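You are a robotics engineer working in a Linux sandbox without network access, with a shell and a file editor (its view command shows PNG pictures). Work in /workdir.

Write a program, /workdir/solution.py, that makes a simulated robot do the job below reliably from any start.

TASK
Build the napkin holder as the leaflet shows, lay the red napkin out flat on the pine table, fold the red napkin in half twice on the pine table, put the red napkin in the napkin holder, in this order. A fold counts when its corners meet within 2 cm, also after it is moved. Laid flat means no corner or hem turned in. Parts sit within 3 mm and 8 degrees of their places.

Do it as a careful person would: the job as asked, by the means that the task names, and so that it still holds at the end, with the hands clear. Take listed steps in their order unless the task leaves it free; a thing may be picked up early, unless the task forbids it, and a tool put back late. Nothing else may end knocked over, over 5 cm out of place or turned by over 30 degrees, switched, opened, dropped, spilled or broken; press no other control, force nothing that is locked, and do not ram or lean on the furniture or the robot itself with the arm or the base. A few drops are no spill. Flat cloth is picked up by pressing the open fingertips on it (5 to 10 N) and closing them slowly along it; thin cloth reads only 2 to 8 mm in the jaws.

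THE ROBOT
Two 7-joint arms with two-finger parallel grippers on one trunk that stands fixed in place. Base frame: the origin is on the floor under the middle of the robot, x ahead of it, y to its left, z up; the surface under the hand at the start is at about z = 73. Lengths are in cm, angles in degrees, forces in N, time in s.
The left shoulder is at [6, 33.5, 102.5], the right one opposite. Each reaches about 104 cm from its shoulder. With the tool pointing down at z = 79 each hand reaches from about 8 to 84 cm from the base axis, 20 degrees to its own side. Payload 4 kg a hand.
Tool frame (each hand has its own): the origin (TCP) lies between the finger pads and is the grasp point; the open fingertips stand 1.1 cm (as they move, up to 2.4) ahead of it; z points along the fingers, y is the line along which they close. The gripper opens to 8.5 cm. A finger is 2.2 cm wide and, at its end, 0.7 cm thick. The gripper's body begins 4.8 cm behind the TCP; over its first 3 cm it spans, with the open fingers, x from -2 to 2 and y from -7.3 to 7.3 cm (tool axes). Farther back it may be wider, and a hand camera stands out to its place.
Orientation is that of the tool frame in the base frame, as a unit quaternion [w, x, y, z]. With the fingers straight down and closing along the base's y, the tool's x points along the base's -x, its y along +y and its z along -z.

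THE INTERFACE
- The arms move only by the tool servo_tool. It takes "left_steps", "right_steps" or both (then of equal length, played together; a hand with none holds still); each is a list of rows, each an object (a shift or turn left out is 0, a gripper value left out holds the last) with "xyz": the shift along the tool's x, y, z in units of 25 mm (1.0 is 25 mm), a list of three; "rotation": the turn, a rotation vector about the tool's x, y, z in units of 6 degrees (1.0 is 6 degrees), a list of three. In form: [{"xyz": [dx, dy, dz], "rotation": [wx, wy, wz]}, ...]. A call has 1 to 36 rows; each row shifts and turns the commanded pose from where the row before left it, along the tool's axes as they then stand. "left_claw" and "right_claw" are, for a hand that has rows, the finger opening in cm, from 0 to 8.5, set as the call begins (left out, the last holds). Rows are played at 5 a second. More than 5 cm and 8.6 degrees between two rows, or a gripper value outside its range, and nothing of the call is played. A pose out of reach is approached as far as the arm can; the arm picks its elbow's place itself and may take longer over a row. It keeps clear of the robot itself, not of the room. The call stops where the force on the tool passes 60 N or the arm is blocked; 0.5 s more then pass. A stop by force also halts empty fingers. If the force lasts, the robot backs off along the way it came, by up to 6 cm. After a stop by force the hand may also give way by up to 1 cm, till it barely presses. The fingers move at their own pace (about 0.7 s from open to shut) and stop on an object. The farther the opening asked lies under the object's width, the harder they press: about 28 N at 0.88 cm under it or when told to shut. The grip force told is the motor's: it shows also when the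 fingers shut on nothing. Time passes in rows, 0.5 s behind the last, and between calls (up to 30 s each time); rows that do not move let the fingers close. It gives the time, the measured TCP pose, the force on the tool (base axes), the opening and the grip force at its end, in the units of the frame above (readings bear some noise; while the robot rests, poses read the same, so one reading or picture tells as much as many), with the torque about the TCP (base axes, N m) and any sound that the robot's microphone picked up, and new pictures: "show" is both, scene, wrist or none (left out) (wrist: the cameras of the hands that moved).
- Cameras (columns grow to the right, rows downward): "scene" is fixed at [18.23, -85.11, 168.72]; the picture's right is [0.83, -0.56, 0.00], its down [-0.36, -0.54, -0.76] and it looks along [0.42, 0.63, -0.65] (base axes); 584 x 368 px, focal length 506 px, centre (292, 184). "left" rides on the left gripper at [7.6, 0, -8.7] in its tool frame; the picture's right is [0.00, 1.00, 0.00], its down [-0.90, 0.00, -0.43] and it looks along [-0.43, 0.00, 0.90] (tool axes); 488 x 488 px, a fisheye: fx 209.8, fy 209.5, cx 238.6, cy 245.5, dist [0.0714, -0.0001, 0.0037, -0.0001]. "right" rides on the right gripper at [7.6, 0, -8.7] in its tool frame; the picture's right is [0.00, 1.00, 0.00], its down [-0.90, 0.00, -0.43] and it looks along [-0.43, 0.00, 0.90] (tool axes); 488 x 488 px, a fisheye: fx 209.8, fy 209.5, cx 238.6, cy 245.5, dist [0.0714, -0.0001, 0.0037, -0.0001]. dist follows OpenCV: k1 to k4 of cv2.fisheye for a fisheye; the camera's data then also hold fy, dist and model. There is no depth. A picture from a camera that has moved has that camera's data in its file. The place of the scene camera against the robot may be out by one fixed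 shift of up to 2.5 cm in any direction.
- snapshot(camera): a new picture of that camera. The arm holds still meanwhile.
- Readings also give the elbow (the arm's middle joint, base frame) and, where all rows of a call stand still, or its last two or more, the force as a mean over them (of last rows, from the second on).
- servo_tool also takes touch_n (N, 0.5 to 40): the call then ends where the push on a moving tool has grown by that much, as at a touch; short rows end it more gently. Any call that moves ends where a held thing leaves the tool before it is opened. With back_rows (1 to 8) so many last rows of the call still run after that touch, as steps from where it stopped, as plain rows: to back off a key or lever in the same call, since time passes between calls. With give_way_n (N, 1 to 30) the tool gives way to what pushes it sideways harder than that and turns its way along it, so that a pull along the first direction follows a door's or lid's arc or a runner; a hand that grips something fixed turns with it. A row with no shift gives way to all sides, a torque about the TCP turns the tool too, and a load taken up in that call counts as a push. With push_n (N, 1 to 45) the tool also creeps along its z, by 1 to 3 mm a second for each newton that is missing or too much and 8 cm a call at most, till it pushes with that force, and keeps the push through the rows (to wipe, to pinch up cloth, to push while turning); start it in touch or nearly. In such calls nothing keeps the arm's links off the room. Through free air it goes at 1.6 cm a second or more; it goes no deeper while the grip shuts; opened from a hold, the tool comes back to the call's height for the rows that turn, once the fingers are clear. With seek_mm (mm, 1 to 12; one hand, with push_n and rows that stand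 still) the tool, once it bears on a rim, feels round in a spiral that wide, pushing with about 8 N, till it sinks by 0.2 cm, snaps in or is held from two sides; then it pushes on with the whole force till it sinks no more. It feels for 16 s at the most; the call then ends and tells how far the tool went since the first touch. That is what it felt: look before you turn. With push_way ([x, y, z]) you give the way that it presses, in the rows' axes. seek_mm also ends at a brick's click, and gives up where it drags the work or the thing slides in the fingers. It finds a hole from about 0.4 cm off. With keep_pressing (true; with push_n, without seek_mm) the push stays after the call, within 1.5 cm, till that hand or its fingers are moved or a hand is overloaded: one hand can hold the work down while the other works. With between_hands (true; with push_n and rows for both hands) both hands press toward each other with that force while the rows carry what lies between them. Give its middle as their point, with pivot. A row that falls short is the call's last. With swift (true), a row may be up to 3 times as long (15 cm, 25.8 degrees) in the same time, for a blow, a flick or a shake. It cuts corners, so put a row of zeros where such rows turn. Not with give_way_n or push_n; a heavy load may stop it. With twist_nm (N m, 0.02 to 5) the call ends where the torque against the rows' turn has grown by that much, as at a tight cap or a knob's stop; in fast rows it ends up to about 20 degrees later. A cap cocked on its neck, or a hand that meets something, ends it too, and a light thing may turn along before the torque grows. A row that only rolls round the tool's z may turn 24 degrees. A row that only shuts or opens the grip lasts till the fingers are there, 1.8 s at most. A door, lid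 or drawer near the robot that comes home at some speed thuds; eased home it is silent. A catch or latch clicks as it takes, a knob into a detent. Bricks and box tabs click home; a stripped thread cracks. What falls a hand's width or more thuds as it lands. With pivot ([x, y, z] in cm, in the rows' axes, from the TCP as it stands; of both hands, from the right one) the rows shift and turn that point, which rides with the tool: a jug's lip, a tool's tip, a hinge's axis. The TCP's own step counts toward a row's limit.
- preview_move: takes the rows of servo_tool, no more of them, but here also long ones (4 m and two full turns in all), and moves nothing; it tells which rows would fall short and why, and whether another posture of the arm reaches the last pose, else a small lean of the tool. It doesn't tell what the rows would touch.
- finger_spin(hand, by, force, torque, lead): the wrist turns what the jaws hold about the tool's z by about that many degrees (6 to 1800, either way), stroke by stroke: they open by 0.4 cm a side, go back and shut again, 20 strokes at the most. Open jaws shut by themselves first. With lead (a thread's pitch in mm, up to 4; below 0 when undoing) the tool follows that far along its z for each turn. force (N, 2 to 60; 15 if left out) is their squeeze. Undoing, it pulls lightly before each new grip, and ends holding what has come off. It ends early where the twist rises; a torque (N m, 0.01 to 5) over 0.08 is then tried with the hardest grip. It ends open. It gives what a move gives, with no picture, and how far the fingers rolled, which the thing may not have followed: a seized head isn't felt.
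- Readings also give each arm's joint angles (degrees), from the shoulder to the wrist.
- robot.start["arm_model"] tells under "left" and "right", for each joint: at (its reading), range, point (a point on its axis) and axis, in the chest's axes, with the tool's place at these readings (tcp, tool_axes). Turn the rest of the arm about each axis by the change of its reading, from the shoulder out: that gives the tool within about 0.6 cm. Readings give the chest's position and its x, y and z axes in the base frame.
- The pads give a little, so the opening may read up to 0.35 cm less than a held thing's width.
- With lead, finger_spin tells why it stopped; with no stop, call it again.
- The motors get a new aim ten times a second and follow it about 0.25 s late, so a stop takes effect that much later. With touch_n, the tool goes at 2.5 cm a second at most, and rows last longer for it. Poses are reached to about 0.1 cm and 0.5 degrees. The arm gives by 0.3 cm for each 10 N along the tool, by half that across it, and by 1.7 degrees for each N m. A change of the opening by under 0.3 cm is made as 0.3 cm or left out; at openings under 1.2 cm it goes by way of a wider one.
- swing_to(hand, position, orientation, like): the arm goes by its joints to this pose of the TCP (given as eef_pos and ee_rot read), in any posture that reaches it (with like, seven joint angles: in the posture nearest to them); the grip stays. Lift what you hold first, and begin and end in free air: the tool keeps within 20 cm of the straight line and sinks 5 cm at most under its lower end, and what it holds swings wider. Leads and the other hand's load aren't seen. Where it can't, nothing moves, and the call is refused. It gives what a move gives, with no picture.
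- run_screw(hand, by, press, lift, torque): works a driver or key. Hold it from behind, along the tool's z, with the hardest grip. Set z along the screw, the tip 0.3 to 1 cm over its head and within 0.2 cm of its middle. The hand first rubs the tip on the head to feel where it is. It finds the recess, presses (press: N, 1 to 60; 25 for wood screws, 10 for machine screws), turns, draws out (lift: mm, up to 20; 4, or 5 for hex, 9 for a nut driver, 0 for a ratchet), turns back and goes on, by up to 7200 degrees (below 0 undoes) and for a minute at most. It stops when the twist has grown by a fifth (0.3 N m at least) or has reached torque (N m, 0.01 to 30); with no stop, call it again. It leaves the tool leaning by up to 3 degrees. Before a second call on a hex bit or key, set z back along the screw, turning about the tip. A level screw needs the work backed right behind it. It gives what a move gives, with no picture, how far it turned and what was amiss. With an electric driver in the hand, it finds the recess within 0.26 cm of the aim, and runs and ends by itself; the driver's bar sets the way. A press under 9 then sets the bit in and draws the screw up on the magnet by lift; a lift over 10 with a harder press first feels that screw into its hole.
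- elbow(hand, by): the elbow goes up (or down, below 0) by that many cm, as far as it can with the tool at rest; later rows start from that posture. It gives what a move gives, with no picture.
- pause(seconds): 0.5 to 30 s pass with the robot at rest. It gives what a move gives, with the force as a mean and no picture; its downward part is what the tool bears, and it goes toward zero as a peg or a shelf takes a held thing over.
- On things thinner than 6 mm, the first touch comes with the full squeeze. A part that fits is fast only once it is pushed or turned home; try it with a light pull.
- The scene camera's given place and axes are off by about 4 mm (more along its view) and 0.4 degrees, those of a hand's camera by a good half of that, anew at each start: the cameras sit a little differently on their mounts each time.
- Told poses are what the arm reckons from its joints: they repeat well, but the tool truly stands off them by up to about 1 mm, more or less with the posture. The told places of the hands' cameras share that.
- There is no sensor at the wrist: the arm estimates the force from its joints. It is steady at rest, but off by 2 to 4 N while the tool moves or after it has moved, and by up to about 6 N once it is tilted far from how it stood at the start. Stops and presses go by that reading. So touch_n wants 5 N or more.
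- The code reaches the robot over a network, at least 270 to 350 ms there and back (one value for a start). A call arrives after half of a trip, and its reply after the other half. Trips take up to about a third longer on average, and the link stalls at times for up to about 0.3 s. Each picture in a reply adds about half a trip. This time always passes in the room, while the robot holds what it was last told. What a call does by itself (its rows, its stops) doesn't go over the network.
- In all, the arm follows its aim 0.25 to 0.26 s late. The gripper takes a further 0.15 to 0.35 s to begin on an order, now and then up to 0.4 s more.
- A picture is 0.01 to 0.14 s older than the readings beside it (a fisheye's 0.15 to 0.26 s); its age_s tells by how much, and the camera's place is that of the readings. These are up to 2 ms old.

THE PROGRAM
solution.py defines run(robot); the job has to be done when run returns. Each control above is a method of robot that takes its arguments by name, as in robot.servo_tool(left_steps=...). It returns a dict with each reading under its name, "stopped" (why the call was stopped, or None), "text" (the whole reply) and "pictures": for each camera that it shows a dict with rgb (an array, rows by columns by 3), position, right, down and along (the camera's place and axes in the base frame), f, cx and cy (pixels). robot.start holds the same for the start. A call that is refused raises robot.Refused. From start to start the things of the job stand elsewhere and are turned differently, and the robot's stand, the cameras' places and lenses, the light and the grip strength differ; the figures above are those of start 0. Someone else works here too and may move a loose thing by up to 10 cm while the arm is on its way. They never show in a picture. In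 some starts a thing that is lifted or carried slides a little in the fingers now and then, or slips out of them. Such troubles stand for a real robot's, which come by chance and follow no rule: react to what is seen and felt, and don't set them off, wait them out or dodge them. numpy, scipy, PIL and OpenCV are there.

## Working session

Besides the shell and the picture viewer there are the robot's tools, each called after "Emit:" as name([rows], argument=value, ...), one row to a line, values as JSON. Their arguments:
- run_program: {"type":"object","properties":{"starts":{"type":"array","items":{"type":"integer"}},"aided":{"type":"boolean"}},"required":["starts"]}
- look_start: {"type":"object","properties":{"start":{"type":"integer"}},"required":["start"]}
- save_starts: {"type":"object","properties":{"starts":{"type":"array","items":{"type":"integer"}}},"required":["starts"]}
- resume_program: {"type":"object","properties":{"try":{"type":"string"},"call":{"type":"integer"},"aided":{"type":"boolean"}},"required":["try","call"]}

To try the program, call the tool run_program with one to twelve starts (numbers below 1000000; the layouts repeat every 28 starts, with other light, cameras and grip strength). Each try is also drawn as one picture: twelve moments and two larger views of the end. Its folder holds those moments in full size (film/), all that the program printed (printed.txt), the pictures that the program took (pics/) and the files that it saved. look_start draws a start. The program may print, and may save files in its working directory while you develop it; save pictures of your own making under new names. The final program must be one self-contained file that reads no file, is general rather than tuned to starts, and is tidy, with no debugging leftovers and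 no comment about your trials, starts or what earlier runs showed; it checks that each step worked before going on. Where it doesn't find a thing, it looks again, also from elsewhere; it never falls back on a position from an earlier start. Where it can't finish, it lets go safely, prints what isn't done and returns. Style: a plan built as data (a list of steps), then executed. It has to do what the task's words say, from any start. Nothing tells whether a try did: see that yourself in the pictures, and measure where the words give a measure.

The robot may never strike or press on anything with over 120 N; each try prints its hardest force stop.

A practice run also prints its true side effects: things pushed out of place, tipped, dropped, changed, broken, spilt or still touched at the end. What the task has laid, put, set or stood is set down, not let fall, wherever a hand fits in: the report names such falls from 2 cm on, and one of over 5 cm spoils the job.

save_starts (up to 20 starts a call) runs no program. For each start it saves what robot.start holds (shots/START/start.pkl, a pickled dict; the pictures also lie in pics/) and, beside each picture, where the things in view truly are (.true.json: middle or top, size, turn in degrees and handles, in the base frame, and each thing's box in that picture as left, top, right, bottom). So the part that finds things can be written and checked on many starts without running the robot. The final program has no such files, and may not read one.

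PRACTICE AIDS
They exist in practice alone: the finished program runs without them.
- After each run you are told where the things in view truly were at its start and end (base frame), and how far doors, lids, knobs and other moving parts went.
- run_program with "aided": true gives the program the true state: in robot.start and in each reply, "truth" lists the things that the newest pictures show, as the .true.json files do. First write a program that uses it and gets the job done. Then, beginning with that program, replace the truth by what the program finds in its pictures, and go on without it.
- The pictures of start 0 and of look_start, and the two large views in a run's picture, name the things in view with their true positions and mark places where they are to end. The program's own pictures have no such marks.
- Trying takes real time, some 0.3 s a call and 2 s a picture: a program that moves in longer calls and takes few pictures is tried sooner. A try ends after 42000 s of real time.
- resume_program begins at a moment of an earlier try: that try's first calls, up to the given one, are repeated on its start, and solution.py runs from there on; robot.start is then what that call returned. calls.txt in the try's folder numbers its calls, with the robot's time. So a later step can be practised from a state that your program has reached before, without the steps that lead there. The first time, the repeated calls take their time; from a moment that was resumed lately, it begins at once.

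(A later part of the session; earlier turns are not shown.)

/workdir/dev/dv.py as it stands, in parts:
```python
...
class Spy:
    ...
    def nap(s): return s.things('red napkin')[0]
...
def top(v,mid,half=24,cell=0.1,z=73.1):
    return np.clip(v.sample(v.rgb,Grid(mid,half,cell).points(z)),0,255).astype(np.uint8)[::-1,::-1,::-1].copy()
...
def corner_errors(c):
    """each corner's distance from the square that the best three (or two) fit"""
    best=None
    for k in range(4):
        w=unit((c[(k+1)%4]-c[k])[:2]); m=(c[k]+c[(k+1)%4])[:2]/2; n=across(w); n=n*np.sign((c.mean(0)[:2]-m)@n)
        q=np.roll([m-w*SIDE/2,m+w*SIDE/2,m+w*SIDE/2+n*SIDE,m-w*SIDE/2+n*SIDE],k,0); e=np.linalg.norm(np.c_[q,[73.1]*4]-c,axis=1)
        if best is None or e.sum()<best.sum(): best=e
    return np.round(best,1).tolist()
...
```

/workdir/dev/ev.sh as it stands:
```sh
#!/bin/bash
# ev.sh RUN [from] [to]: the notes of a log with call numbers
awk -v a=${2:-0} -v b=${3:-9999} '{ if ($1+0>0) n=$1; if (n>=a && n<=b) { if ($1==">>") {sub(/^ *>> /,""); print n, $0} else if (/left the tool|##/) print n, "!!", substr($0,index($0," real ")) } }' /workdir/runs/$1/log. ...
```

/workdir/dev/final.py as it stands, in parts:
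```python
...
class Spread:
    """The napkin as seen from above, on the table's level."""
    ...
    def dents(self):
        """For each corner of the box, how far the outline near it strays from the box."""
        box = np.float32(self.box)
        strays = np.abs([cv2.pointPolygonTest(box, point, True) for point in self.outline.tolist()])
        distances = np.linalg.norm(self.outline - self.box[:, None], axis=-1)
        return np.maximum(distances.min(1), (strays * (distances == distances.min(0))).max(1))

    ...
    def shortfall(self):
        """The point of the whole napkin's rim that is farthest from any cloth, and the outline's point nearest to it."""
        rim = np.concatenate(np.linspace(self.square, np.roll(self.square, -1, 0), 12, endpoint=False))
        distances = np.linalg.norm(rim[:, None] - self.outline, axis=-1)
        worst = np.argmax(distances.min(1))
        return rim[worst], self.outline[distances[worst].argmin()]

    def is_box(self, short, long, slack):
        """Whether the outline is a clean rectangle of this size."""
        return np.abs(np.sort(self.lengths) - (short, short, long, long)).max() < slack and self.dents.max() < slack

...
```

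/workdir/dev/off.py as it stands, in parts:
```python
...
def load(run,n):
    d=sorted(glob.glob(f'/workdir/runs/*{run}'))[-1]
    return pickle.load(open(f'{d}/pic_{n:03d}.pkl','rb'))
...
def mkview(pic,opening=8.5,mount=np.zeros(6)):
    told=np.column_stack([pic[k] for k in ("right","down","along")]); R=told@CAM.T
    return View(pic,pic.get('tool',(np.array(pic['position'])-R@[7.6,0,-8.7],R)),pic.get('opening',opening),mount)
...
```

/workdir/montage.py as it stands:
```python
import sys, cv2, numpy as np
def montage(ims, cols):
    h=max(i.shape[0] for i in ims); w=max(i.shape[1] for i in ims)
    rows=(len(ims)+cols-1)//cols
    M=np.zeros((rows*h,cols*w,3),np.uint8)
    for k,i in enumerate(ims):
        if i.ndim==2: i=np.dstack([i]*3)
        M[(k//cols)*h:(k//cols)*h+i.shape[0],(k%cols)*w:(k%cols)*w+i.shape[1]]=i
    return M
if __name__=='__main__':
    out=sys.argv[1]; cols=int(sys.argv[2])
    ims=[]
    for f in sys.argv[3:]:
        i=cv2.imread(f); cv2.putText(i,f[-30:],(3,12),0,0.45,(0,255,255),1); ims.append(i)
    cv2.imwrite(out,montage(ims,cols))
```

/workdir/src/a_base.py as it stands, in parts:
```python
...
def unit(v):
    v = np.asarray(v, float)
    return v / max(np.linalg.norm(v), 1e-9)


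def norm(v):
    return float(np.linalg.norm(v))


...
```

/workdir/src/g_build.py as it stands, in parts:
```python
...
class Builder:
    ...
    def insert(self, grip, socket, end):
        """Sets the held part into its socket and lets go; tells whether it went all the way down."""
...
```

```bash
cd /workdir && cat src/a_base.py src/f_grips.py dev/res.py dev/t_held.py
```

```text
"""Builds the napkin holder, lays the red napkin flat, folds it twice and puts it in the holder.

Lengths are in cm and angles in degrees; places are in the robot's base frame.
"""
import copy
import itertools
from dataclasses import dataclass, replace
from functools import cached_property, partial

import cv2
import numpy as np
from scipy import ndimage, optimize
from scipy.spatial.transform import Rotation

TABLE_Z = 73.0
HANDS = ("left", "right")
OTHER = {"left": "right", "right": "left"}
SHOULDER = {"left": np.array([6.0, 33.5, 102.5]), "right": np.array([6.0, -33.5, 102.5])}
UPPER_ARM, FOREARM, WRIST_TO_TCP = 42.1, 31.4, 31.0
WRIST_REACH = 72.3
WIDE = 8.5
UP = np.array([0.0, 0.0, 1.0])
DOWN = np.diag([-1.0, 1.0, -1.0])


class Trouble(Exception):
    """A step can't be finished."""


# ---------------------------------------------------------------- geometry

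def unit(v):
    v = np.asarray(v, float)
    return v / max(np.linalg.norm(v), 1e-9)


def norm(v):
    return float(np.linalg.norm(v))


def heading(v):
    return float(np.degrees(np.arctan2(v[1], v[0])))


def toward(angle):
    """The level unit vector with that heading."""
    return np.array([np.cos(np.radians(angle)), np.sin(np.radians(angle)), 0.0])


def wrap(angle, period=360.0):
    return (angle + period / 2) % period - period / 2


def at(xy, z):
    return np.array([xy[0], xy[1], z], float)


def block(x, y, z):
    return np.array(list(itertools.product(x, y, z)), float)


def turn(axis, angle):
    return Rotation.from_rotvec(unit(axis) * np.radians(angle)).as_matrix()


def rotation(vector):
    """The rotation matrix of a rotation vector in degrees."""
    return Rotation.from_rotvec(np.radians(vector)).as_matrix()


def rotation_vector(R):
    return np.degrees(Rotation.from_matrix(R).as_rotvec())


def attitude(yaw, lean=0.0, lean_heading=0.0):
    """Tool axes: fingers down, camera toward `yaw`, then the fingers swung out toward `lean_heading`."""
    return turn(toward(lean_heading - 90), lean) @ turn(UP, yaw + 180) @ DOWN


def split_attitude(R):
    """The yaw and the lean (a level rotation vector) that `attitude` would build R from."""
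    axis = np.cross(-UP, R[:, 2])
    lean = unit(axis) * np.degrees(np.arctan2(norm(axis), -R[2, 2]))
    return heading((rotation(-lean) @ R)[:, 0]), lean


def wrist_of(p, R):
    return np.asarray(p) - WRIST_TO_TCP * R[:, 2]


def stretch(hand, p, R):
    """How far the wrist is from the shoulder at this tool pose."""
    return norm(wrist_of(p, R) - SHOULDER[hand])


def bearing(hand, p):
    return heading(np.asarray(p)[:2] - SHOULDER[hand][:2])


def wrist_bend(hand, p, R):
    """The angle between the forearm and the fingers, with the elbow up."""
    reach = stretch(hand, p, R)
    out = (wrist_of(p, R) - SHOULDER[hand]) / reach
    along = min((reach ** 2 + FOREARM ** 2 - UPPER_ARM ** 2) / (2 * reach), FOREARM)
    forearm = along * out - np.sqrt(max(FOREARM ** 2 - along ** 2, 0)) * unit(UP - out[2] * out)
    return float(np.degrees(np.arccos(np.clip(unit(forearm) @ R[:, 2], -1, 1))))


def reachable(hand, p, R, reach=WRIST_REACH):
    roll = wrap(split_attitude(R)[0] - bearing(hand, wrist_of(p, R)))
    return 30 < stretch(hand, p, R) <= reach and abs(roll) < 150 and wrist_bend(hand, p, R) < 112


def drawn_in(hand, p, R):
    """The point itself or, if the arm is too short for it, the nearest one at its height toward the shoulder."""
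    p = np.array(p, float)
    while stretch(hand, p, R) > WRIST_REACH + 0.5 and norm((wrist_of(p, R) - SHOULDER[hand])[:2]) > 1:
        p -= 0.2 * toward(bearing(hand, wrist_of(p, R)))
    return p


def fingertip(opening):
    """How far ahead of the TCP the fingertips stand."""
    return float(np.sqrt(5.69 ** 2 - (opening / 2 - 0.54) ** 2) - 3.21)


def touching(xy, R, opening, z=TABLE_Z):
    """The TCP's place at which the lowest edge of the fingertips touches a level at this point."""
    low = fingertip(opening) * R[:, 2] - 1.1 * np.clip(R[2, 0] / 0.15, -1, 1) * R[:, 0]
    tips = block((-1.1, 1.1), (-opening / 2 - 0.7, opening / 2 + 0.7), [fingertip(opening)]) @ R.T
    return at(np.asarray(xy)[:2] - low[:2], z - tips[:, 2].min())


def downward(R):
    return (-UP @ R).tolist()


def gripper_boxes(opening):
    """Fingertip, pad, link, knuckles, body and camera as boxes (low and high corner) on the tool's +y side."""
    inner, tip = opening / 2, fingertip(opening)
    return np.array([[(-1.1, inner, tip - 3.9), (1.1, inner + 0.8, tip)],
                     [(-1.1, inner, tip - 3.9), (1.1, inner + 1.3, tip - 2.0)],
                     [(-1.4, inner, tip - 7.0), (1.4, inner + 2.7, tip - 3.9)],
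                     [(-2.0, -7.3, -7.8), (2.0, 7.3, -4.5)],
                     [(-4.5, -4.5, -32.0), (4.5, 4.5, -7.8)],
                     [(3.0, -3.0, -14.0), (10.0, 3.0, -7.0)]])


def gripper_gaps(points, boxes):
    """The distance of points (in the tool's axes) from the gripper; negative inside it."""
    points = np.stack([points[..., 0], np.abs(points[..., 1]), points[..., 2]], -1)[..., None, :]
    return np.maximum(boxes[:, 0] - points, points - boxes[:, 1]).max(-1).min(-1)


# ---------------------------------------------------------------- grips on the parts

@dataclass
class Grip:
    """How a part is held: the TCP and the tool's axes in the part's own axes, and the width it has there."""
    point: np.ndarray
    axes: np.ndarray
    width: float

    @classmethod
    def of(cls, part, p, R, width):
        return cls((p - part.foot) @ part.axes, part.axes.T @ R, width)

    def tool(self, part):
        return part.points(self.point), part.axes @ self.axes

    def part(self, shape, p, R):
        axes = R @ self.axes.T
        return Part(shape, p - axes @ self.point, axes)

    def holds(self, opening):
        return self.width - 0.45 < opening < self.width + 0.3


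@dataclass
class Pick:
    """A part, and how the hand is to come to it."""
    part: Part
    grip: Grip
    opening: float
    spin: float = 0.0
    tilt: float = 0.0
    cost: float = 0.0

    def tool(self, part):
        return self.grip.tool(tilted(part.spun(self.spin), self.tilt))


def tilted(part, angle):
    """The part tipped about the x axis through its foot."""
    return Part(part.shape, part.foot, part.axes @ turn((1, 0, 0), angle))


def like(part, other):
    """The same part, its own axes turned as nearly like the other's as its symmetry allows."""
    turns = (0, 180) if part.shape is FENCE else range(360)
    return max((part.spun(angle) for angle in turns), key=lambda spun: spun.axes[:, 0] @ other.axes[:, 0])


def pads_on(contact, frame, lean, drop, width):
    """The tool pose whose pads, closing along the frame's y, cover a point and end `drop` below it."""
    R, (cos, sin, _) = frame @ attitude(0, lean, 0), np.abs(toward(lean))
    side = min(1.1, 1.15 * drop / (cos + sin)) if drop > 1 else 1.1
    overlap = (drop - side * sin) / cos
    return contact + np.sign(lean) * (1.1 - side) * R[:, 0] - (fingertip(width) - overlap) * R[:, 2], R


def upright_grip(shape, lean, along=0.5):
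    """From above: across a fence's pickets, or on a tree's lowest tier."""
    contact, drop, width = ((along, 0, 2.9), 1.55, 0.7) if shape is FENCE else ((0, 0, 2.25), 1.15, 3.2)
    return Grip(*pads_on(np.array(contact), np.eye(3), lean, drop, width), width)


def lying_tree_grip(part, lean, facing=0):
    """On the lowest tier, the camera toward the tip unless `facing` turns it round."""
    frame = turn(UP, heading(part.axes[:, 2]) + facing)
    return Grip.of(part, *pads_on(part.points((0, 0, 2.25)), frame, lean, 1.25, 3.2), 3.2)


def lying_fence_grip(part, end, facing, lean):
    """Near one end, between the foot and the pickets' tips."""
    up, along = part.axes[:, 1] * np.sign(part.axes[2, 1]), part.axes[:, 0] * facing
    frame = np.column_stack([along, np.cross(up, along), up])
    return Grip.of(part, *pads_on(part.points((3.6 * end, 0, 2.1)), frame, lean, 0.2, 4.2), 4.2)


def edge_first(goal, grip, side, last_tilt):
    """Tool poses that dip a part's edge into its socket, slide it to the wall and set it upright there."""
    long = goal.shape is FENCE
    corner = np.array([5.0, side * 0.7, 0]) if long else np.array([0, side * 1.2, 0])
    stages = ((-0.35, -0.35, -0.8, 15, 2.5), (-0.35, -0.3, 0.22, 15, 2.5), (0.12, -0.3, 0.28, 15, 2.5),
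              (0.12, -0.25, 0.28, 15, 0), (0.05, 0.1, 0.3, 15, 0), (0, 0.15, 0.55, 6, 0), (0, 0.1, SOCKET_DEPTH, 0, 0))
    way = []
    for x, y, depth, tilt, pitch in stages:
        axes = goal.axes @ turn((1, 0, 0), -side * max(tilt, last_tilt)) @ turn((0, 1, 0), pitch * long)
        spot = goal.points(corner + (x * long, side * y, SOCKET_DEPTH - depth))
        way.append(grip.tool(Part(goal.shape, spot - axes @ corner, axes)))
    return way
# head for resumed tests: true holder, stored mount
exec(open('/workdir/dev/off.py').read())
import os,json,random
START=int(os.getcwd().split('start')[-1].split('_')[0]); random.seed(START)
def resumed(robot,src):
    global SPY,FRAME
    SPY=spy=Spy(robot); rig=Rig(spy); b=Builder(rig); T=[]
    for f in glob.glob(f'/workdir/shots/{START%28}/**/*.true.json',recursive=True):
        j=json.load(open(f)); T+=j if isinstance(j,list) else j.get('things',[])
    h=[x for x in T if x['name']=='napkin holder' and 'centre' in x][0]
    FRAME=b.holder=b.frame=Holder(np.array(h['centre'][:2]),h['yaw']+90); b.filled=[*SLOTS,*HOLES]
    rig.mounts['left']=np.load(f'/workdir/runs/{src}_start{START}/mount.npy')
    s=Folder(rig,b); s.table=b.frame; spy.snapshot(camera='left')
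    return spy,rig,b,s
# held parts: true pose against the nominal grip, and what the picture tells
exec(open('/workdir/dev/off.py').read())
import re,os
from multiprocessing import Pool
def one(a):
    d,n,sock,lean,rise,mount,res=a
    pics,t=pickle.load(open(f'{d}/pic_{n:03d}.pkl','rb'))
    if not t: return None
    v=mkview(pics['right'],mount=mount); shape=FENCE if sock in SLOTS else TREE
    g=upright_grip(shape,lean); g=Grip(g.point+UP*rise,g.axes,g.width); part=g.part(shape,*v.tool)
    ts=named(t,shape.name)
    if not ts: return None
    b=min(ts,key=lambda x:norm(centre(part)-x['centre'])); err=(b['centre']-centre(part))@part.axes
    x,y=part.axes[:,0],part.axes[:,1]
    f1=fit_part([v],part,(),[np.r_[x,0,0,0]],(4.,2.,1.)); f2=fit_part([v],f1,(),[np.r_[x,0,0,0],np.r_[0,0,0,y]],(2.,1.))
    e=lambda f:round(float((centre(f)-centre(part))@x),2)
    return shape.name,d.split('/')[-1],n,sock,lean,round(rise,2),'w',v.opening,'true',np.round(err,2).tolist(),b['tilt'],'fit',e(f1),round(f1.match,2),'|',e(f2),round(float(rotation_vector(f2.axes@part.axes.T)@y)),round(f2.match,2),'res',res
jobs=[]
for d in sorted(sum((glob.glob(f'/workdir/runs/{r}*') for r in sys.argv[1:]),[])):
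    L=open(d+'/log.txt').read().split('\n'); n=0
    for i,l in enumerate(L):
        if l[:1].isdigit(): n=int(l.split()[0])
        if m:=re.match(r'\s+>> find holder \S+ \[(.*?)\]',l): mount=np.array(m[1].split(),float)
        if m:=re.match(r'\s+>> (.*) lean (\d+)',l): sock,lean,rise=m[1],int(m[2]),0
        if m:=re.match(r'\s+>> level rise (\S+)',l): rise+=np.clip(float(m[1]),-0.6,1.2)
        if re.match(r'\s+>> holder \[',l):
            r=[k[1] for k in (re.match(r'\s+>> inserted drawn \S+ \[.* (\S+) *\]',x) for x in L[i:i+6]) if k]
            jobs.append((d,n,sock,lean,rise,mount,r[0] if r else '-'))
R=sorted(filter(None,Pool(8).map(one,jobs))); pickle.dump(R,open('/tmp/held.pkl','wb'))
for name in ('fence','tree'):
    S=[r for r in R if r[0]==name]; ok=[r for r in S if abs(r[9][0])<0.25 and r[10]<4 and r[-1]!='-' and abs(float(r[-1]))<0.2]
    print(name,len(S),'plain',len(ok),'true',np.round([np.mean([r[9] for r in ok],0),np.std([r[9] for r in ok],0)],2).tolist())
    for k in (12,15): e=[r[k]-r[9][0] for r in ok]; print('  fit err',np.round([np.mean(e),np.std(e),min(e),max(e)],2))
    e=[r[16] for r in ok]; print('  tilt',np.round([np.mean(e),np.std(e),min(e),max(e)],1),'match',np.round(np.percentile([r[13] for r in ok],[0,10,50]),2))
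    for r in S:
        if r not in ok and not r[1].endswith('046_start3'): print(*r[1:])
```

```bash
cd /workdir && timeout 500 python dev/t_held.py 048 047 2>&1 | cut -c1-170 | tail -50
```

```text
048_start292 95 right 10 0.08 w 8.5 true [0.32, 0.03, 0.44] 10 fit 0.53 0.43 | 0.28 -9 0.43 res 0.01
048_start292 372 back 40 0.38 w 8.5 true [0.04, 0.01, 0.41] 2 fit 0.0 0.28 | 0.0 0 0.28 res 0.39
048_start292 381 back 40 -0.11 w 8.5 true [0.06, -0.07, -0.1] 2 fit -0.08 0.22 | -0.08 0 0.22 res -
048_start292 390 back 40 -0.1 w 8.5 true [-0.02, -0.06, -0.07] 2 fit -0.12 0.29 | -0.12 0 0.29 res 1.55
048_start292 398 back 40 -0.13 w 8.5 true [-0.02, 0.01, -0.15] 1 fit -0.14 0.29 | -0.11 -1 0.29 res 1.63
048_start292 421 back 30 0.37 w 8.5 true [0.24, 0.0, -0.07] 0 fit 0.22 0.37 | 0.22 0 0.37 res 1.51
048_start292 429 back 30 0.35 w 8.5 true [0.23, -0.03, -0.06] 1 fit 0.22 0.36 | 0.22 0 0.36 res 1.54
048_start292 437 back 30 0.33 w 8.5 true [0.25, 0.01, -0.06] 1 fit 0.2 0.37 | 0.2 0 0.37 res 1.59
048_start292 445 back 30 0.31 w 8.5 true [0.23, -0.06, -0.07] 1 fit 0.19 0.37 | 0.24 2 0.37 res 1.5
048_start292 466 back 30 0.3 w 8.5 true [0.11, 0.02, -0.1] 1 fit 0.07 0.37 | 0.07 2 0.36 res 1.47
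048_start292 474 back 30 0.24 w 8.5 true [0.05, -0.01, -0.17] 0 fit 0.05 0.34 | 0.05 0 0.34 res 1.45
048_start292 482 back 30 0.21 w 8.5 true [0.12, -0.03, -0.17] 0 fit 0.06 0.34 | 0.06 0 0.34 res 1.55
048_start292 490 back 30 0.46 w 8.5 true [0.07, -0.07, -0.17] 0 fit 0.0 0.35 | 0.01 -5 0.35 res 1.52
048_start292 547 back 10 0.0 w 8.5 true [0.1, -0.05, 0.01] 0 fit -0.06 0.39 | -0.33 -20 0.4 res 1.5
048_start292 555 back 10 -0.01 w 8.5 true [0.12, -0.07, 0.03] 0 fit 0.0 0.38 | -0.3 -21 0.39 res 1.53
048_start292 563 back 10 -0.05 w 8.5 true [0.11, 0.01, -0.04] 0 fit 0.0 0.38 | -0.27 -18 0.39 res 1.52
048_start292 571 back 10 -0.07 w 8.5 true [0.08, -0.04, -0.05] 0 fit 0.0 0.38 | -0.3 -21 0.39 res 1.5
048_start295 75 left 20 -0.01 w 8.5 true [0.28, -0.08, -0.05] 1 fit 0.13 0.37 | 0.09 -5 0.37 res 1.72
048_start295 83 left 20 1.09 w 8.5 true [0.34, -0.02, -0.02] 0 fit 0.3 0.35 | 0.09 -8 0.35 res -0.02
048_start296 34 back 40 1.09 w 8.5 true [0.35, 0.08, -0.1] 1 fit 0.33 0.38 | 0.24 -8 0.38 res -0.02
048_start297 78 right 0 -0.04 w 8.5 true [0.26, 0.03, -0.06] 0 fit 0.09 0.41 | -0.05 -10 0.42 res -0.01
tree 69 plain 44 true [[0.05, 0.02, -0.15], [0.09, 0.05, 0.06]]
  fit err [ 0.08  0.08 -0.09  0.21]
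  fit err [ 0.05  0.07 -0.11  0.17]
  tilt [ 3.4  1.9 -2.   7. ] match [0.44 0.51 0.54]
048_start280 118 back left 30 -0.05 w 8.5 true [0.37, 0.16, -0.12] 1 fit 0.3 0.45 | 0.3 0 0.45 res 0.
048_start280 162 front left 0 0.23 w 8.5 true [-0.2, 0.35, 0.05] 14 fit -0.34 0.48 | -0.36 2 0.48 res 0.48
048_start280 171 front left 0 0.21 w 8.5 true [-0.12, 0.23, 0.12] 14 fit -0.32 0.48 | -0.34 2 0.48 res 0.56
048_start280 180 front left 0 0.86 w 8.5 true [-0.09, 0.24, 0.1] 13 fit -0.24 0.48 | -0.27 2 0.49 res 0.56
048_start280 189 front left 0 0.85 w 8.5 true [-0.12, 0.28, 0.1] 13 fit -0.24 0.48 | -0.26 3 0.48 res 0.65
048_start288 150 back left 20 -0.02 w 8.5 true [0.02, -0.03, -0.11] 4 fit 0.21 0.49 | 0.19 2 0.5 res 0.
048_start292 145 back right 10 -0.02 w 8.5 true [0.16, -0.15, 0.01] 9 fit 0.14 0.49 | 0.12 2 0.49 res 0.39
048_start292 154 back right 10 -0.06 w 8.5 true [0.2, -0.07, -0.0] 10 fit 0.17 0.48 | 0.16 5 0.48 res 0.4
048_start292 163 back right 10 -0.08 w 8.5 true [0.23, -0.12, 0.02] 11 fit 0.17 0.48 | 0.14 4 0.48 res 0.74
048_start292 172 back right 10 -0.08 w 8.5 true [0.19, -0.13, 0.01] 10 fit 0.17 0.48 | 0.14 5 0.48 res 0.01
048_start292 200 back right 10 -0.25 w 8.5 true [0.18, 0.05, -0.12] 6 fit 0.2 0.54 | 0.21 -1 0.54 res 0.64
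048_start292 209 back right 10 -0.3 w 8.5 true [0.26, 0.11, -0.17] 4 fit 0.35 0.53 | 0.32 3 0.54 res 0.62
048_start292 218 back right 10 -0.33 w 8.5 true [0.29, 0.18, -0.04] 10 fit 0.32 0.49 | 0.3 4 0.5 res 0.73
048_start292 227 back right 10 -0.35 w 8.5 true [0.39, 0.16, -0.04] 10 fit 0.34 0.49 | 0.31 3 0.5 res 0.58
048_start292 299 front right 0 -0.08 w 8.5 true [0.05, -0.02, -0.12] 5 fit 0.14 0.48 | 0.09 5 0.49 res 0.
048_start295 127 back left 30 -0.13 w 8.5 true [0.24, -0.2, -0.15] 9 fit 0.23 0.32 | 0.23 0 0.32 res 0.42
048_start295 136 back left 30 -0.15 w 8.5 true [0.32, -0.2, -0.05] 13 fit 0.15 0.29 | 0.15 0 0.29 res 0.27
048_start295 145 back left 30 -0.13 w 8.5 true [0.35, -0.31, -0.03] 15 fit 0.05 0.33 | 0.12 -2 0.32 res 0.06
048_start295 173 back left 40 -0.14 w 8.5 true [0.36, -0.19, 0.17] 19 fit 0.04 0.47 | 0.29 16 0.48 res 0.43
048_start295 182 back left 40 -0.17 w 8.5 true [0.49, -0.17, 0.16] 23 fit 0.1 0.48 | 0.1 0 0.48 res 0.35
048_start295 191 back left 40 -0.25 w 8.5 true [0.65, -0.22, 0.08] 35 fit 0.37 0.43 | 0.54 27 0.49 res 0.24
048_start297 144 front left 10 -0.03 w 8.5 true [0.25, 0.04, -0.21] 1 fit 0.3 0.54 | 0.25 4 0.56 res 0.01
048_start301 122 back right 10 -0.01 w 8.5 true [0.07, 0.06, -0.08] 1 fit 0.21 0.55 | 0.19 3 0.56 res 0.69
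048_start301 131 back right 10 -0.01 w 8.5 true [0.14, 0.01, -0.08] 1 fit 0.21 0.55 | 0.18 3 0.56 res 0.68
048_start301 140 back right 10 -0.04 w 8.5 true [0.13, -0.03, -0.12] 0 fit 0.2 0.55 | 0.17 2 0.56 res 0.8
```

```bash
cd /workdir && cat dev/t_neat.py dev/tops.py; grep -n "def dbg_fold" -A22 dev/dv.py; grep -n "def dbg_look" -A16 dev/dv.py
```

```text
exec(open('/workdir/dev/off.py').read())
import re,os
from multiprocessing import Pool
def one(a):
    d,n,tag=a
    pics,t=pickle.load(open(f'{d}/pic_{n:03d}.pkl','rb'))
    if 'left' not in pics: return None
    v=mkview(pics['left'],mount=np.load(d+'/mount.npy')); nap=[x for x in t if 'red napkin' in x['name']][0]
    c=np.array(nap['own_corners']); D=np.linalg.norm(c[:,None]-c,axis=-1)
    err=D.max() if tag!='F1' else min(max(D[0,1],D[2,3]),max(D[0,3],D[1,2]))
    s=Spread([v],np.array(nap['centre'][:2]),76.15 if tag=='END' else 73.35)
    if not s.is_folded: return None
    near=np.argsort(np.linalg.norm(s.box[:,None]-c[:,:2],axis=-1).min(1))
    off=s.off_lines(s.box)[near]
    return tag,round(err,1),d[-11:].strip('/'),n,'pl',round(s.pleats,1),'off',*np.round(np.linalg.norm(off,axis=1),1),'dent',*np.round(s.dents[near],1),'len',*np.round(np.sort(s.lengths),1)
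jobs=[]
for d in sorted(sum((glob.glob(f'/workdir/runs/{r}_*') for r in sys.argv[1:]),[])):
    for l in open(d+'/log.txt'):
        m=re.match(r'\s+>> (F1|F2|END) (\d+) ',l)
        if m and os.path.exists(d+'/mount.npy'): jobs.append((d,int(m[2]),m[1]))
for r in sorted(filter(None,Pool(6).map(one,jobs))): print(*r)
# tops.py RUN from [cols scale]
import sys,glob,cv2
sys.path.insert(0,'/workdir'); from montage import montage
fs=sorted(glob.glob(f'/workdir/runs/{sys.argv[1]}/top_*.png'),key=lambda f:int(f.split('top_')[1][:-4]))
a,b=(sys.argv[2].split('-')+['99999'])[:2]
fs=[f for f in fs if int(a)<=int(f.split('top_')[1][:-4])<=int(b)]
cols=int(sys.argv[3]) if len(sys.argv)>3 else 7; sc=float(sys.argv[4]) if len(sys.argv)>4 else 0.7
cv2.imwrite('/workdir/v/a.png',montage([cv2.resize(cv2.imread(f),None,fx=sc,fy=sc,interpolation=cv2.INTER_AREA) for f in fs],cols)); print(len(fs))
92:def dbg_fold(tag,snap=True):
93-    if not SPY or not SPY.truth: return
94-    if snap: SPY.snapshot(camera='scene')
95-    dbg(tag,SPY.n,fold_state(),'top',SPY.nap()['top_z'],'w',[SPY.reading[h+'_width'] for h in HANDS] if 'reading' in SPY.__dict__ else '')
96-def dbg_view(tag=None):
97-    if not SPY: return
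98-    SPY.snapshot(camera='left')
99-    if tag: dbg_fold(tag,0)
100-def dbg_end(spy):
101-    spy.snapshot(camera='scene'); h=named(spy.truth,'napkin holder')[0]
102-    print('SEATED',sum(abs(t['foot_top_z'][0]-75)<0.15 and t['tilt']<3 for t in named(spy.truth,'fence')+named(spy.truth,'tree')),fold_state()[:24])
103-def dbg_if(c,*a):
104-    if c: dbg(*a,str(c)[:70])
55:def dbg_look(sp,v):
56-    if not SPY or sp.area<30: return
57-    np.save('mount.npy',v.mount)
58-    t=SPY.things('red napkin'); c=SPY.corners() if t else None
59-    im=draw(sp,v,truth=c,tag=f"{SPY.n} {t[0]['lies_open'] if t else ''}"); LAST['f']=f'top_{SPY.n:03d}.png'; cv2.imwrite(LAST['f'],im)
60-    if t:
61-        d=lambda a,b:round(norm(c[a]-c[b]),1)
62-        dbg('look',SPY.n,t[0]['lies_open'],'top',t[0]['top_z'],'err',corner_errors(c),'box',np.round(sp.lengths,1),np.round(sp.dents,1),'short',round(norm(np.subtract(*sp.shortfall())),1))
63-def dbg_pair(pair):
64-    if not SPY: return
65-    for h in pair: cv2.line(LAST['im'],_P(h.point-1.75*h.closing),_P(h.point+1.75*h.closing),(0,255,255),2)
66-    cv2.imwrite(LAST['f'],LAST['im'])
67-def dev_builder(rig,spy,built=False):
68-    b=Builder(rig); rig.call('snapshot',camera='scene'); h=[t for t in spy.truth if t['name']=='napkin holder' and 'centre' in t][0]
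69-    b.holder=b.frame=Holder(np.array(h['centre'][:2]),h['yaw']+90)
70-    if not built: rig.follow({'right':[PARK['right']]}); b.find_holder('left')
71-    b.filled=[*SLOTS,*HOLES]; globals()['FRAME']=b.frame
```

```bash
cd /workdir && bash dev/ev.sh 048_start286 200 900 | cut -c1-200 | tail -60
```

```text
297 lies 321 1.0
303 pinched [0.24, 0.24]
305 STOP [-16.  37.  33.   0.] stopped in row 4 (right hand): the force on the tool changed by as muc
308 band 0.96 1.0 22.5
314 look 314 0.61 top 73.7 err [5.2, 5.2, 11.0, 11.5] box [20.4 25.7 22.  25.5] [0.4 0.4 0.6 0.3] short 7.1
317 lies 378 0.98
327 look 327 0.82 top 74.7 err [0.1, 10.7, 10.7, 0.6] box [31.1 25.5 30.8 25.6] [1.9 0.3 0.6 0.3] short 4.3
330 lies 398 0.93
336 pinched [0.32, 0.29]
341 band 0.91 1.0 29.0
347 look 347 0.75 top 75.8 err [0.2, 9.3, 11.7, 0.6] box [29.  24.4 30.9 22.6] [1.3 0.5 0.6 0.5] short 4.7
350 lies 452 0.89
356 pinched [0.24, 0.19]
361 band 1.0 1.0 29.0
367 look 367 0.78 top 74.1 err [10.8, 1.3, 1.5, 11.1] box [24.7 30.  22.6 30.4] [0.7 1.7 0.3 0.7] short 5.0
370 lies 384 0.98
380 look 380 0.99 top 74.0 err [0.2, 2.8, 0.5, 0.2] box [30.7 30.4 30.8 30.9] [0.3 1.2 0.4 0.3] short 1.6
383 lies 479 0.98
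389 pinched [0.19, 0.16]
393 band 1.0 1.0 30.0
399 look 399 0.76 top 73.8 err [9.6, 12.3, 0.3, 0.1] box [22.6 31.  23.3 30.1] [0.3 0.4 0.4 0.3] short 4.7
402 lies 317 0.99
412 look 412 1.0 top 74.0 err [0.5, 0.8, 0.1, 0.1] box [30.5 31.  31.1 30.9] [1.  0.6 0.3 0.4] short 1.4
415 lies 327 1.0
421 pinched [0.19, 0.19]
426 band 1.0 1.0 29.0
432 look 432 0.78 top 74.9 err [0.8, 2.0, 11.1, 10.5] box [23.4 31.1 23.1 30.5] [0.3 1.  0.6 0.4] short 4.7
435 lies 318 0.99
445 look 445 1.0 top 74.8 err [0.3, 2.4, 0.1, 0.1] box [31.1 30.8 30.9 31. ] [0.7 0.7 0.5 0.4] short 1.1
445 STEP fold the napkin in half
448 lies 514 1.0
454 pinched [0.19, 0.24]
463 look 463 0.5 top 75.7 err [31.4, 30.3, 0.1, 0.1] box [14.9 31.2 15.1 30.6] [0.3 0.8 0.6 0.2] short 8.4
463 F1 463 0-3 -0.2 0.3 0.0 | 1-2 1.2 1.8 2.6 top 75.7 w [8.51, 3.52]
463 STEP fold the napkin in half again
465 jut 0.3 [1.6 6.9]
467 lies 692 0.97
473 look 473 0.5 top 75.0 err [31.5, 29.3, 0.1, 0.5] box [14.9 30.6 15.1 29.9] [0.3 0.6 0.7 0.3] short 8.4
473 jut 0.7 [-0.1 -0. ]
476 lies 343 0.96
483 clamped 483 0-3 -0.2 0.1 0.2 | 1-2 2.1 1.6 1.9 top 75.4 w [0.19, 3.52]
486 held 486 max 3.2 at -19.0 29.6 : 0.4 -0.2 2.2 | 0.6 0.5 1.7 | -1.8 -0.5 0.1 | 0.7 0.3 2.0 top 75.7 w [0.19, 3.52]
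492 look 492 0.26 top 74.8 err [34.1, 14.4, 14.3, 35.5] box [15.6 14.3 15.7 14.9] [0.4 0.8 0.2 0.3] short 12.0
492 F2 492 max 3.2 at -18.8 29.2 : 0.5 -0.2 1.8 | 0.6 0.4 1.5 | -1.8 -0.5 0.1 | 0.7 0.3 1.8 top 74.8 w [8.51, 3.52]
492 STEP put the napkin in the holder
492 jut 133.7 [-1. 15.]
494 lies 447 0.95
501 look 501 0.26 top 74.7 err [34.0, 35.3, 14.2, 14.3] box [15.6 15.1 15.7 14.1] [0.2 0.3 0.2 0.8] short 12.1
501 jut 0.1 [-0.4  2.9]
503 lies 464 0.97
509 look 509 0.26 top 74.8 err [34.1, 35.3, 14.1, 14.2] box [15.7 14.9 15.7 14.2] [0.3 0.3 0.2 0.6] short 12.1
509 jut 0.5 [-0. -0.]
512 lies 327 0.85
519 clamped 519 max 3.5 at -24.7 60.7 : -0.0 0.3 2.8 | -0.6 -0.1 2.1 | 1.4 -0.5 0.1 | -0.7 0.3 2.8 top 75.8 w [0.29, 3.52]
523 find holder 1.0 [ 0.23  0.18  0.04  0.    0.16 -0.1 ] [68.22 -9.32]
526 hang 526 max 3.2 at -24.8 45.8 : -0.0 -0.4 27.7 | -0.6 -0.3 26.9 | 1.2 1.0 25.4 | -0.6 -0.4 27.6 top 100.7 w [0.29, 3.52]
531 laid 531 max 4.4 at -3.8 4.9 : -0.2 0.7 6.5 | -0.8 0.3 5.7 | 1.5 -1.4 3.0 | -0.6 0.3 6.4 top 81.3 w [0.29, 3.52]
535 look 535 0.25 top 81.1 err [33.4, 36.0, 13.5, 14.1] box [18.4 15.9 13.3 15.3] [1.4 1.5 1.6 1.5] short 14.4
535 END 535 max 5.8 at -5.2 5.9 : -0.9 1.3 5.5 | -0.8 0.6 4.8 | 2.8 -2.5 3.2 | -1.2 0.5 5.2 top 81.1 w [8.51, 3.52]
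535 STEP lay the napkin out flat
```

```bash
cd /workdir && grep -n "def corner_errors" -A12 dev/dv.py; grep -n "def draw" -A22 dev/dv.py | head -40; ls runs | sed 's/_start.*//' | uniq -c | tail -22 | tr '\n' ' '; nproc; free -g | head -2
```

```text
79:def corner_errors(c):
80-    """each corner's distance from the square that the best three (or two) fit"""
81-    best=None
82-    for k in range(4):
83-        w=unit((c[(k+1)%4]-c[k])[:2]); m=(c[k]+c[(k+1)%4])[:2]/2; n=across(w); n=n*np.sign((c.mean(0)[:2]-m)@n)
84-        q=np.roll([m-w*SIDE/2,m+w*SIDE/2,m+w*SIDE/2+n*SIDE,m-w*SIDE/2+n*SIDE],k,0); e=np.linalg.norm(np.c_[q,[73.1]*4]-c,axis=1)
85-        if best is None or e.sum()<best.sum(): best=e
86-    return np.round(best,1).tolist()
87-def fold_state():
88-    c=SPY.corners(); l=np.c_[FRAME.local(c),c[:,2]-73]; D=np.linalg.norm(c[:,None]-c,axis=-1); f=lambda a:' '.join(f'{x:.1f}' for x in a)
89-    if D.max()<15: m=l.mean(0)*(1,1,0); return f'max {D.max():.1f} at {f(m[:2])} : '+' | '.join(f(x) for x in l-m)
90-    ps=((0,1),(3,2)) if D[0,1]<D[0,3] else ((0,3),(1,2))
91-    return ' | '.join(f'{a}-{b} {f(l[a]-l[b])}' for a,b in ps)
46:def draw(sp,v,half=24,mid=None,truth=None,tag=''):
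47-    mid=sp.middle if mid is None else mid
48-    g=Grid(mid,half,0.125); im=top(v,mid,half,0.125); LAST.update(g=g,n=g.shape[0]-1,im=im); P=_P
49-    for c in sp.points:
50-        col=(0,255,0) if c.plain>0.4 else (255,200,0)
51-        if c.plain>0.08: cv2.putText(im,f'{c.plain:.2f}',P(c.point(-2,-2)),0,0.45,col,1)
52-    for k,c in enumerate(truth if truth is not None else []): cv2.circle(im,P(c),2,(255,0,0),-1); cv2.putText(im,str(k),P(c),0,0.45,(255,255,255),1)
53-    a,b=sp.shortfall(); cv2.putText(im,f'{tag} {sp.area/SIDE**2:.2f} s{norm(a-b):.1f}',(4,16),0,0.55,(255,255,255),2)
54-    return im
55-def dbg_look(sp,v):
56-    if not SPY or sp.area<30: return
57-    np.save('mount.npy',v.mount)
58-    t=SPY.things('red napkin'); c=SPY.corners() if t else None
59-    im=draw(sp,v,truth=c,tag=f"{SPY.n} {t[0]['lies_open'] if t else ''}"); LAST['f']=f'top_{SPY.n:03d}.png'; cv2.imwrite(LAST['f'],im)
60-    if t:
61-        d=lambda a,b:round(norm(c[a]-c[b]),1)
62-        dbg('look',SPY.n,t[0]['lies_open'],'top',t[0]['top_z'],'err',corner_errors(c),'box',np.round(sp.lengths,1),np.round(sp.dents,1),'short',round(norm(np.subtract(*sp.shortfall())),1))
63-def dbg_pair(pair):
64-    if not SPY: return
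65-    for h in pair: cv2.line(LAST['im'],_P(h.point-1.75*h.closing),_P(h.point+1.75*h.closing),(0,255,255),2)
66-    cv2.imwrite(LAST['f'],LAST['im'])
67-def dev_builder(rig,spy,built=False):
68-    b=Builder(rig); rig.call('snapshot',camera='scene'); h=[t for t in spy.truth if t['name']=='napkin holder' and 'centre' in t][0]
      8 027       6 028       1 029       1 030       6 031       6 032       4 033       6 034       6 035       1 036       6 037       6 038       6 039       6 040      10 041      12 042       1 043       1 044       1 045      12 046       1 047      12 048 2
               total        used        free      shared  buff/cache   available
Mem:               3           0           3           0           0           3
```

```bash
cd /workdir && cat > dev/t_flat.py <<'EOF'
# looks at nearly flat napkins: true corner error against what is measured
exec(open('/workdir/dev/off.py').read())
import re,os
from multiprocessing import Pool
def one(a):
    d,n=a
    try: pics,t=pickle.load(open(f'{d}/pic_{n:03d}.pkl','rb'))
    except Exception: return None
    if 'left' not in pics: return None
    v=mkview(pics['left'],mount=np.load(d+'/mount.npy')); nap=[x for x in t if 'red napkin' in x['name']][0]
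    c=np.array(nap['own_corners']); s=Spread([v],np.array(nap['centre'][:2]))
    if not s.is_box(30.9,30.9,2.0): return None
    e=np.array(corner_errors(c)); out=[]
    for k in range(4):
        j=np.argmin(np.linalg.norm(s.box-c[k,:2],axis=1)); p=min(s.points,key=lambda p:norm(p.tip-s.box[j]))
        im=top(v,s.box[j]+2.5*unit(s.middle-s.box[j]),5.5,0.1)
        out.append(dict(run=d.split('/')[-1],n=n,err=e[k],z=c[k,2]-73,plain=p.plain,dent=s.dents[j],flat=s.is_flat,short=norm(np.subtract(*s.shortfall())),top=nap['top_z'],open=nap['lies_open'],pleats=s.pleats,im=im,len=np.abs(s.lengths-30.9).max()))
    return out
jobs=[]
for d in sorted(sum((glob.glob(f'/workdir/runs/{r}_*') for r in sys.argv[1:]),[])):
    if not os.path.exists(d+'/mount.npy'): continue
    for l in open(d+'/log.txt'):
        m=re.match(r'\s+>> look (\d+) (\S+) ',l)
        if m and float(m[2])>=0.97: jobs.append((d,int(m[1])))
R=sum(filter(None,Pool(2).map(one,jobs)),[]); pickle.dump(R,open('/tmp/flat.pkl','wb')); print(len(R)//4)
EOF
timeout 550 python dev/t_flat.py 041 042 046 048 && python - <<'EOF'
import pickle,numpy as np,cv2,sys
sys.path.insert(0,'/workdir'); from montage import montage
R=pickle.load(open('/tmp/flat.pkl','rb'))
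good=[r for r in R if r['err']<0.6]; print(len(good),np.round(np.percentile([r['plain'] for r in good],[0,1,5,20,50]),2),np.round(np.percentile([r['dent'] for r in good],[50,90,99,100]),2))
S=sorted([r for r in R if r['err']>=0.7 or r['plain']<0.4 or r['dent']>0.9],key=lambda r:r['err'])
ims=[]
for r in S:
    im=cv2.resize(np.ascontiguousarray(r['im']),(150,150)); cv2.putText(im,f"e{r['err']:.1f} z{r['z']:.1f} {'F' if r['flat'] else ''}",(2,12),0,0.45,(255,0,0),1); cv2.putText(im,f"p{r['plain']:.2f} d{r['dent']:.1f} s{r['short']:.1f}",(2,146),0,0.42,(255,0,0),1); ims.append(im)
cv2.imwrite('/workdir/v/a.png',montage(ims,9)); print(len(ims))
EOF
```

```text
83
262 [0.05 0.29 0.38 0.51 0.66] [0.35 0.55 0.92 1.22]
68
```

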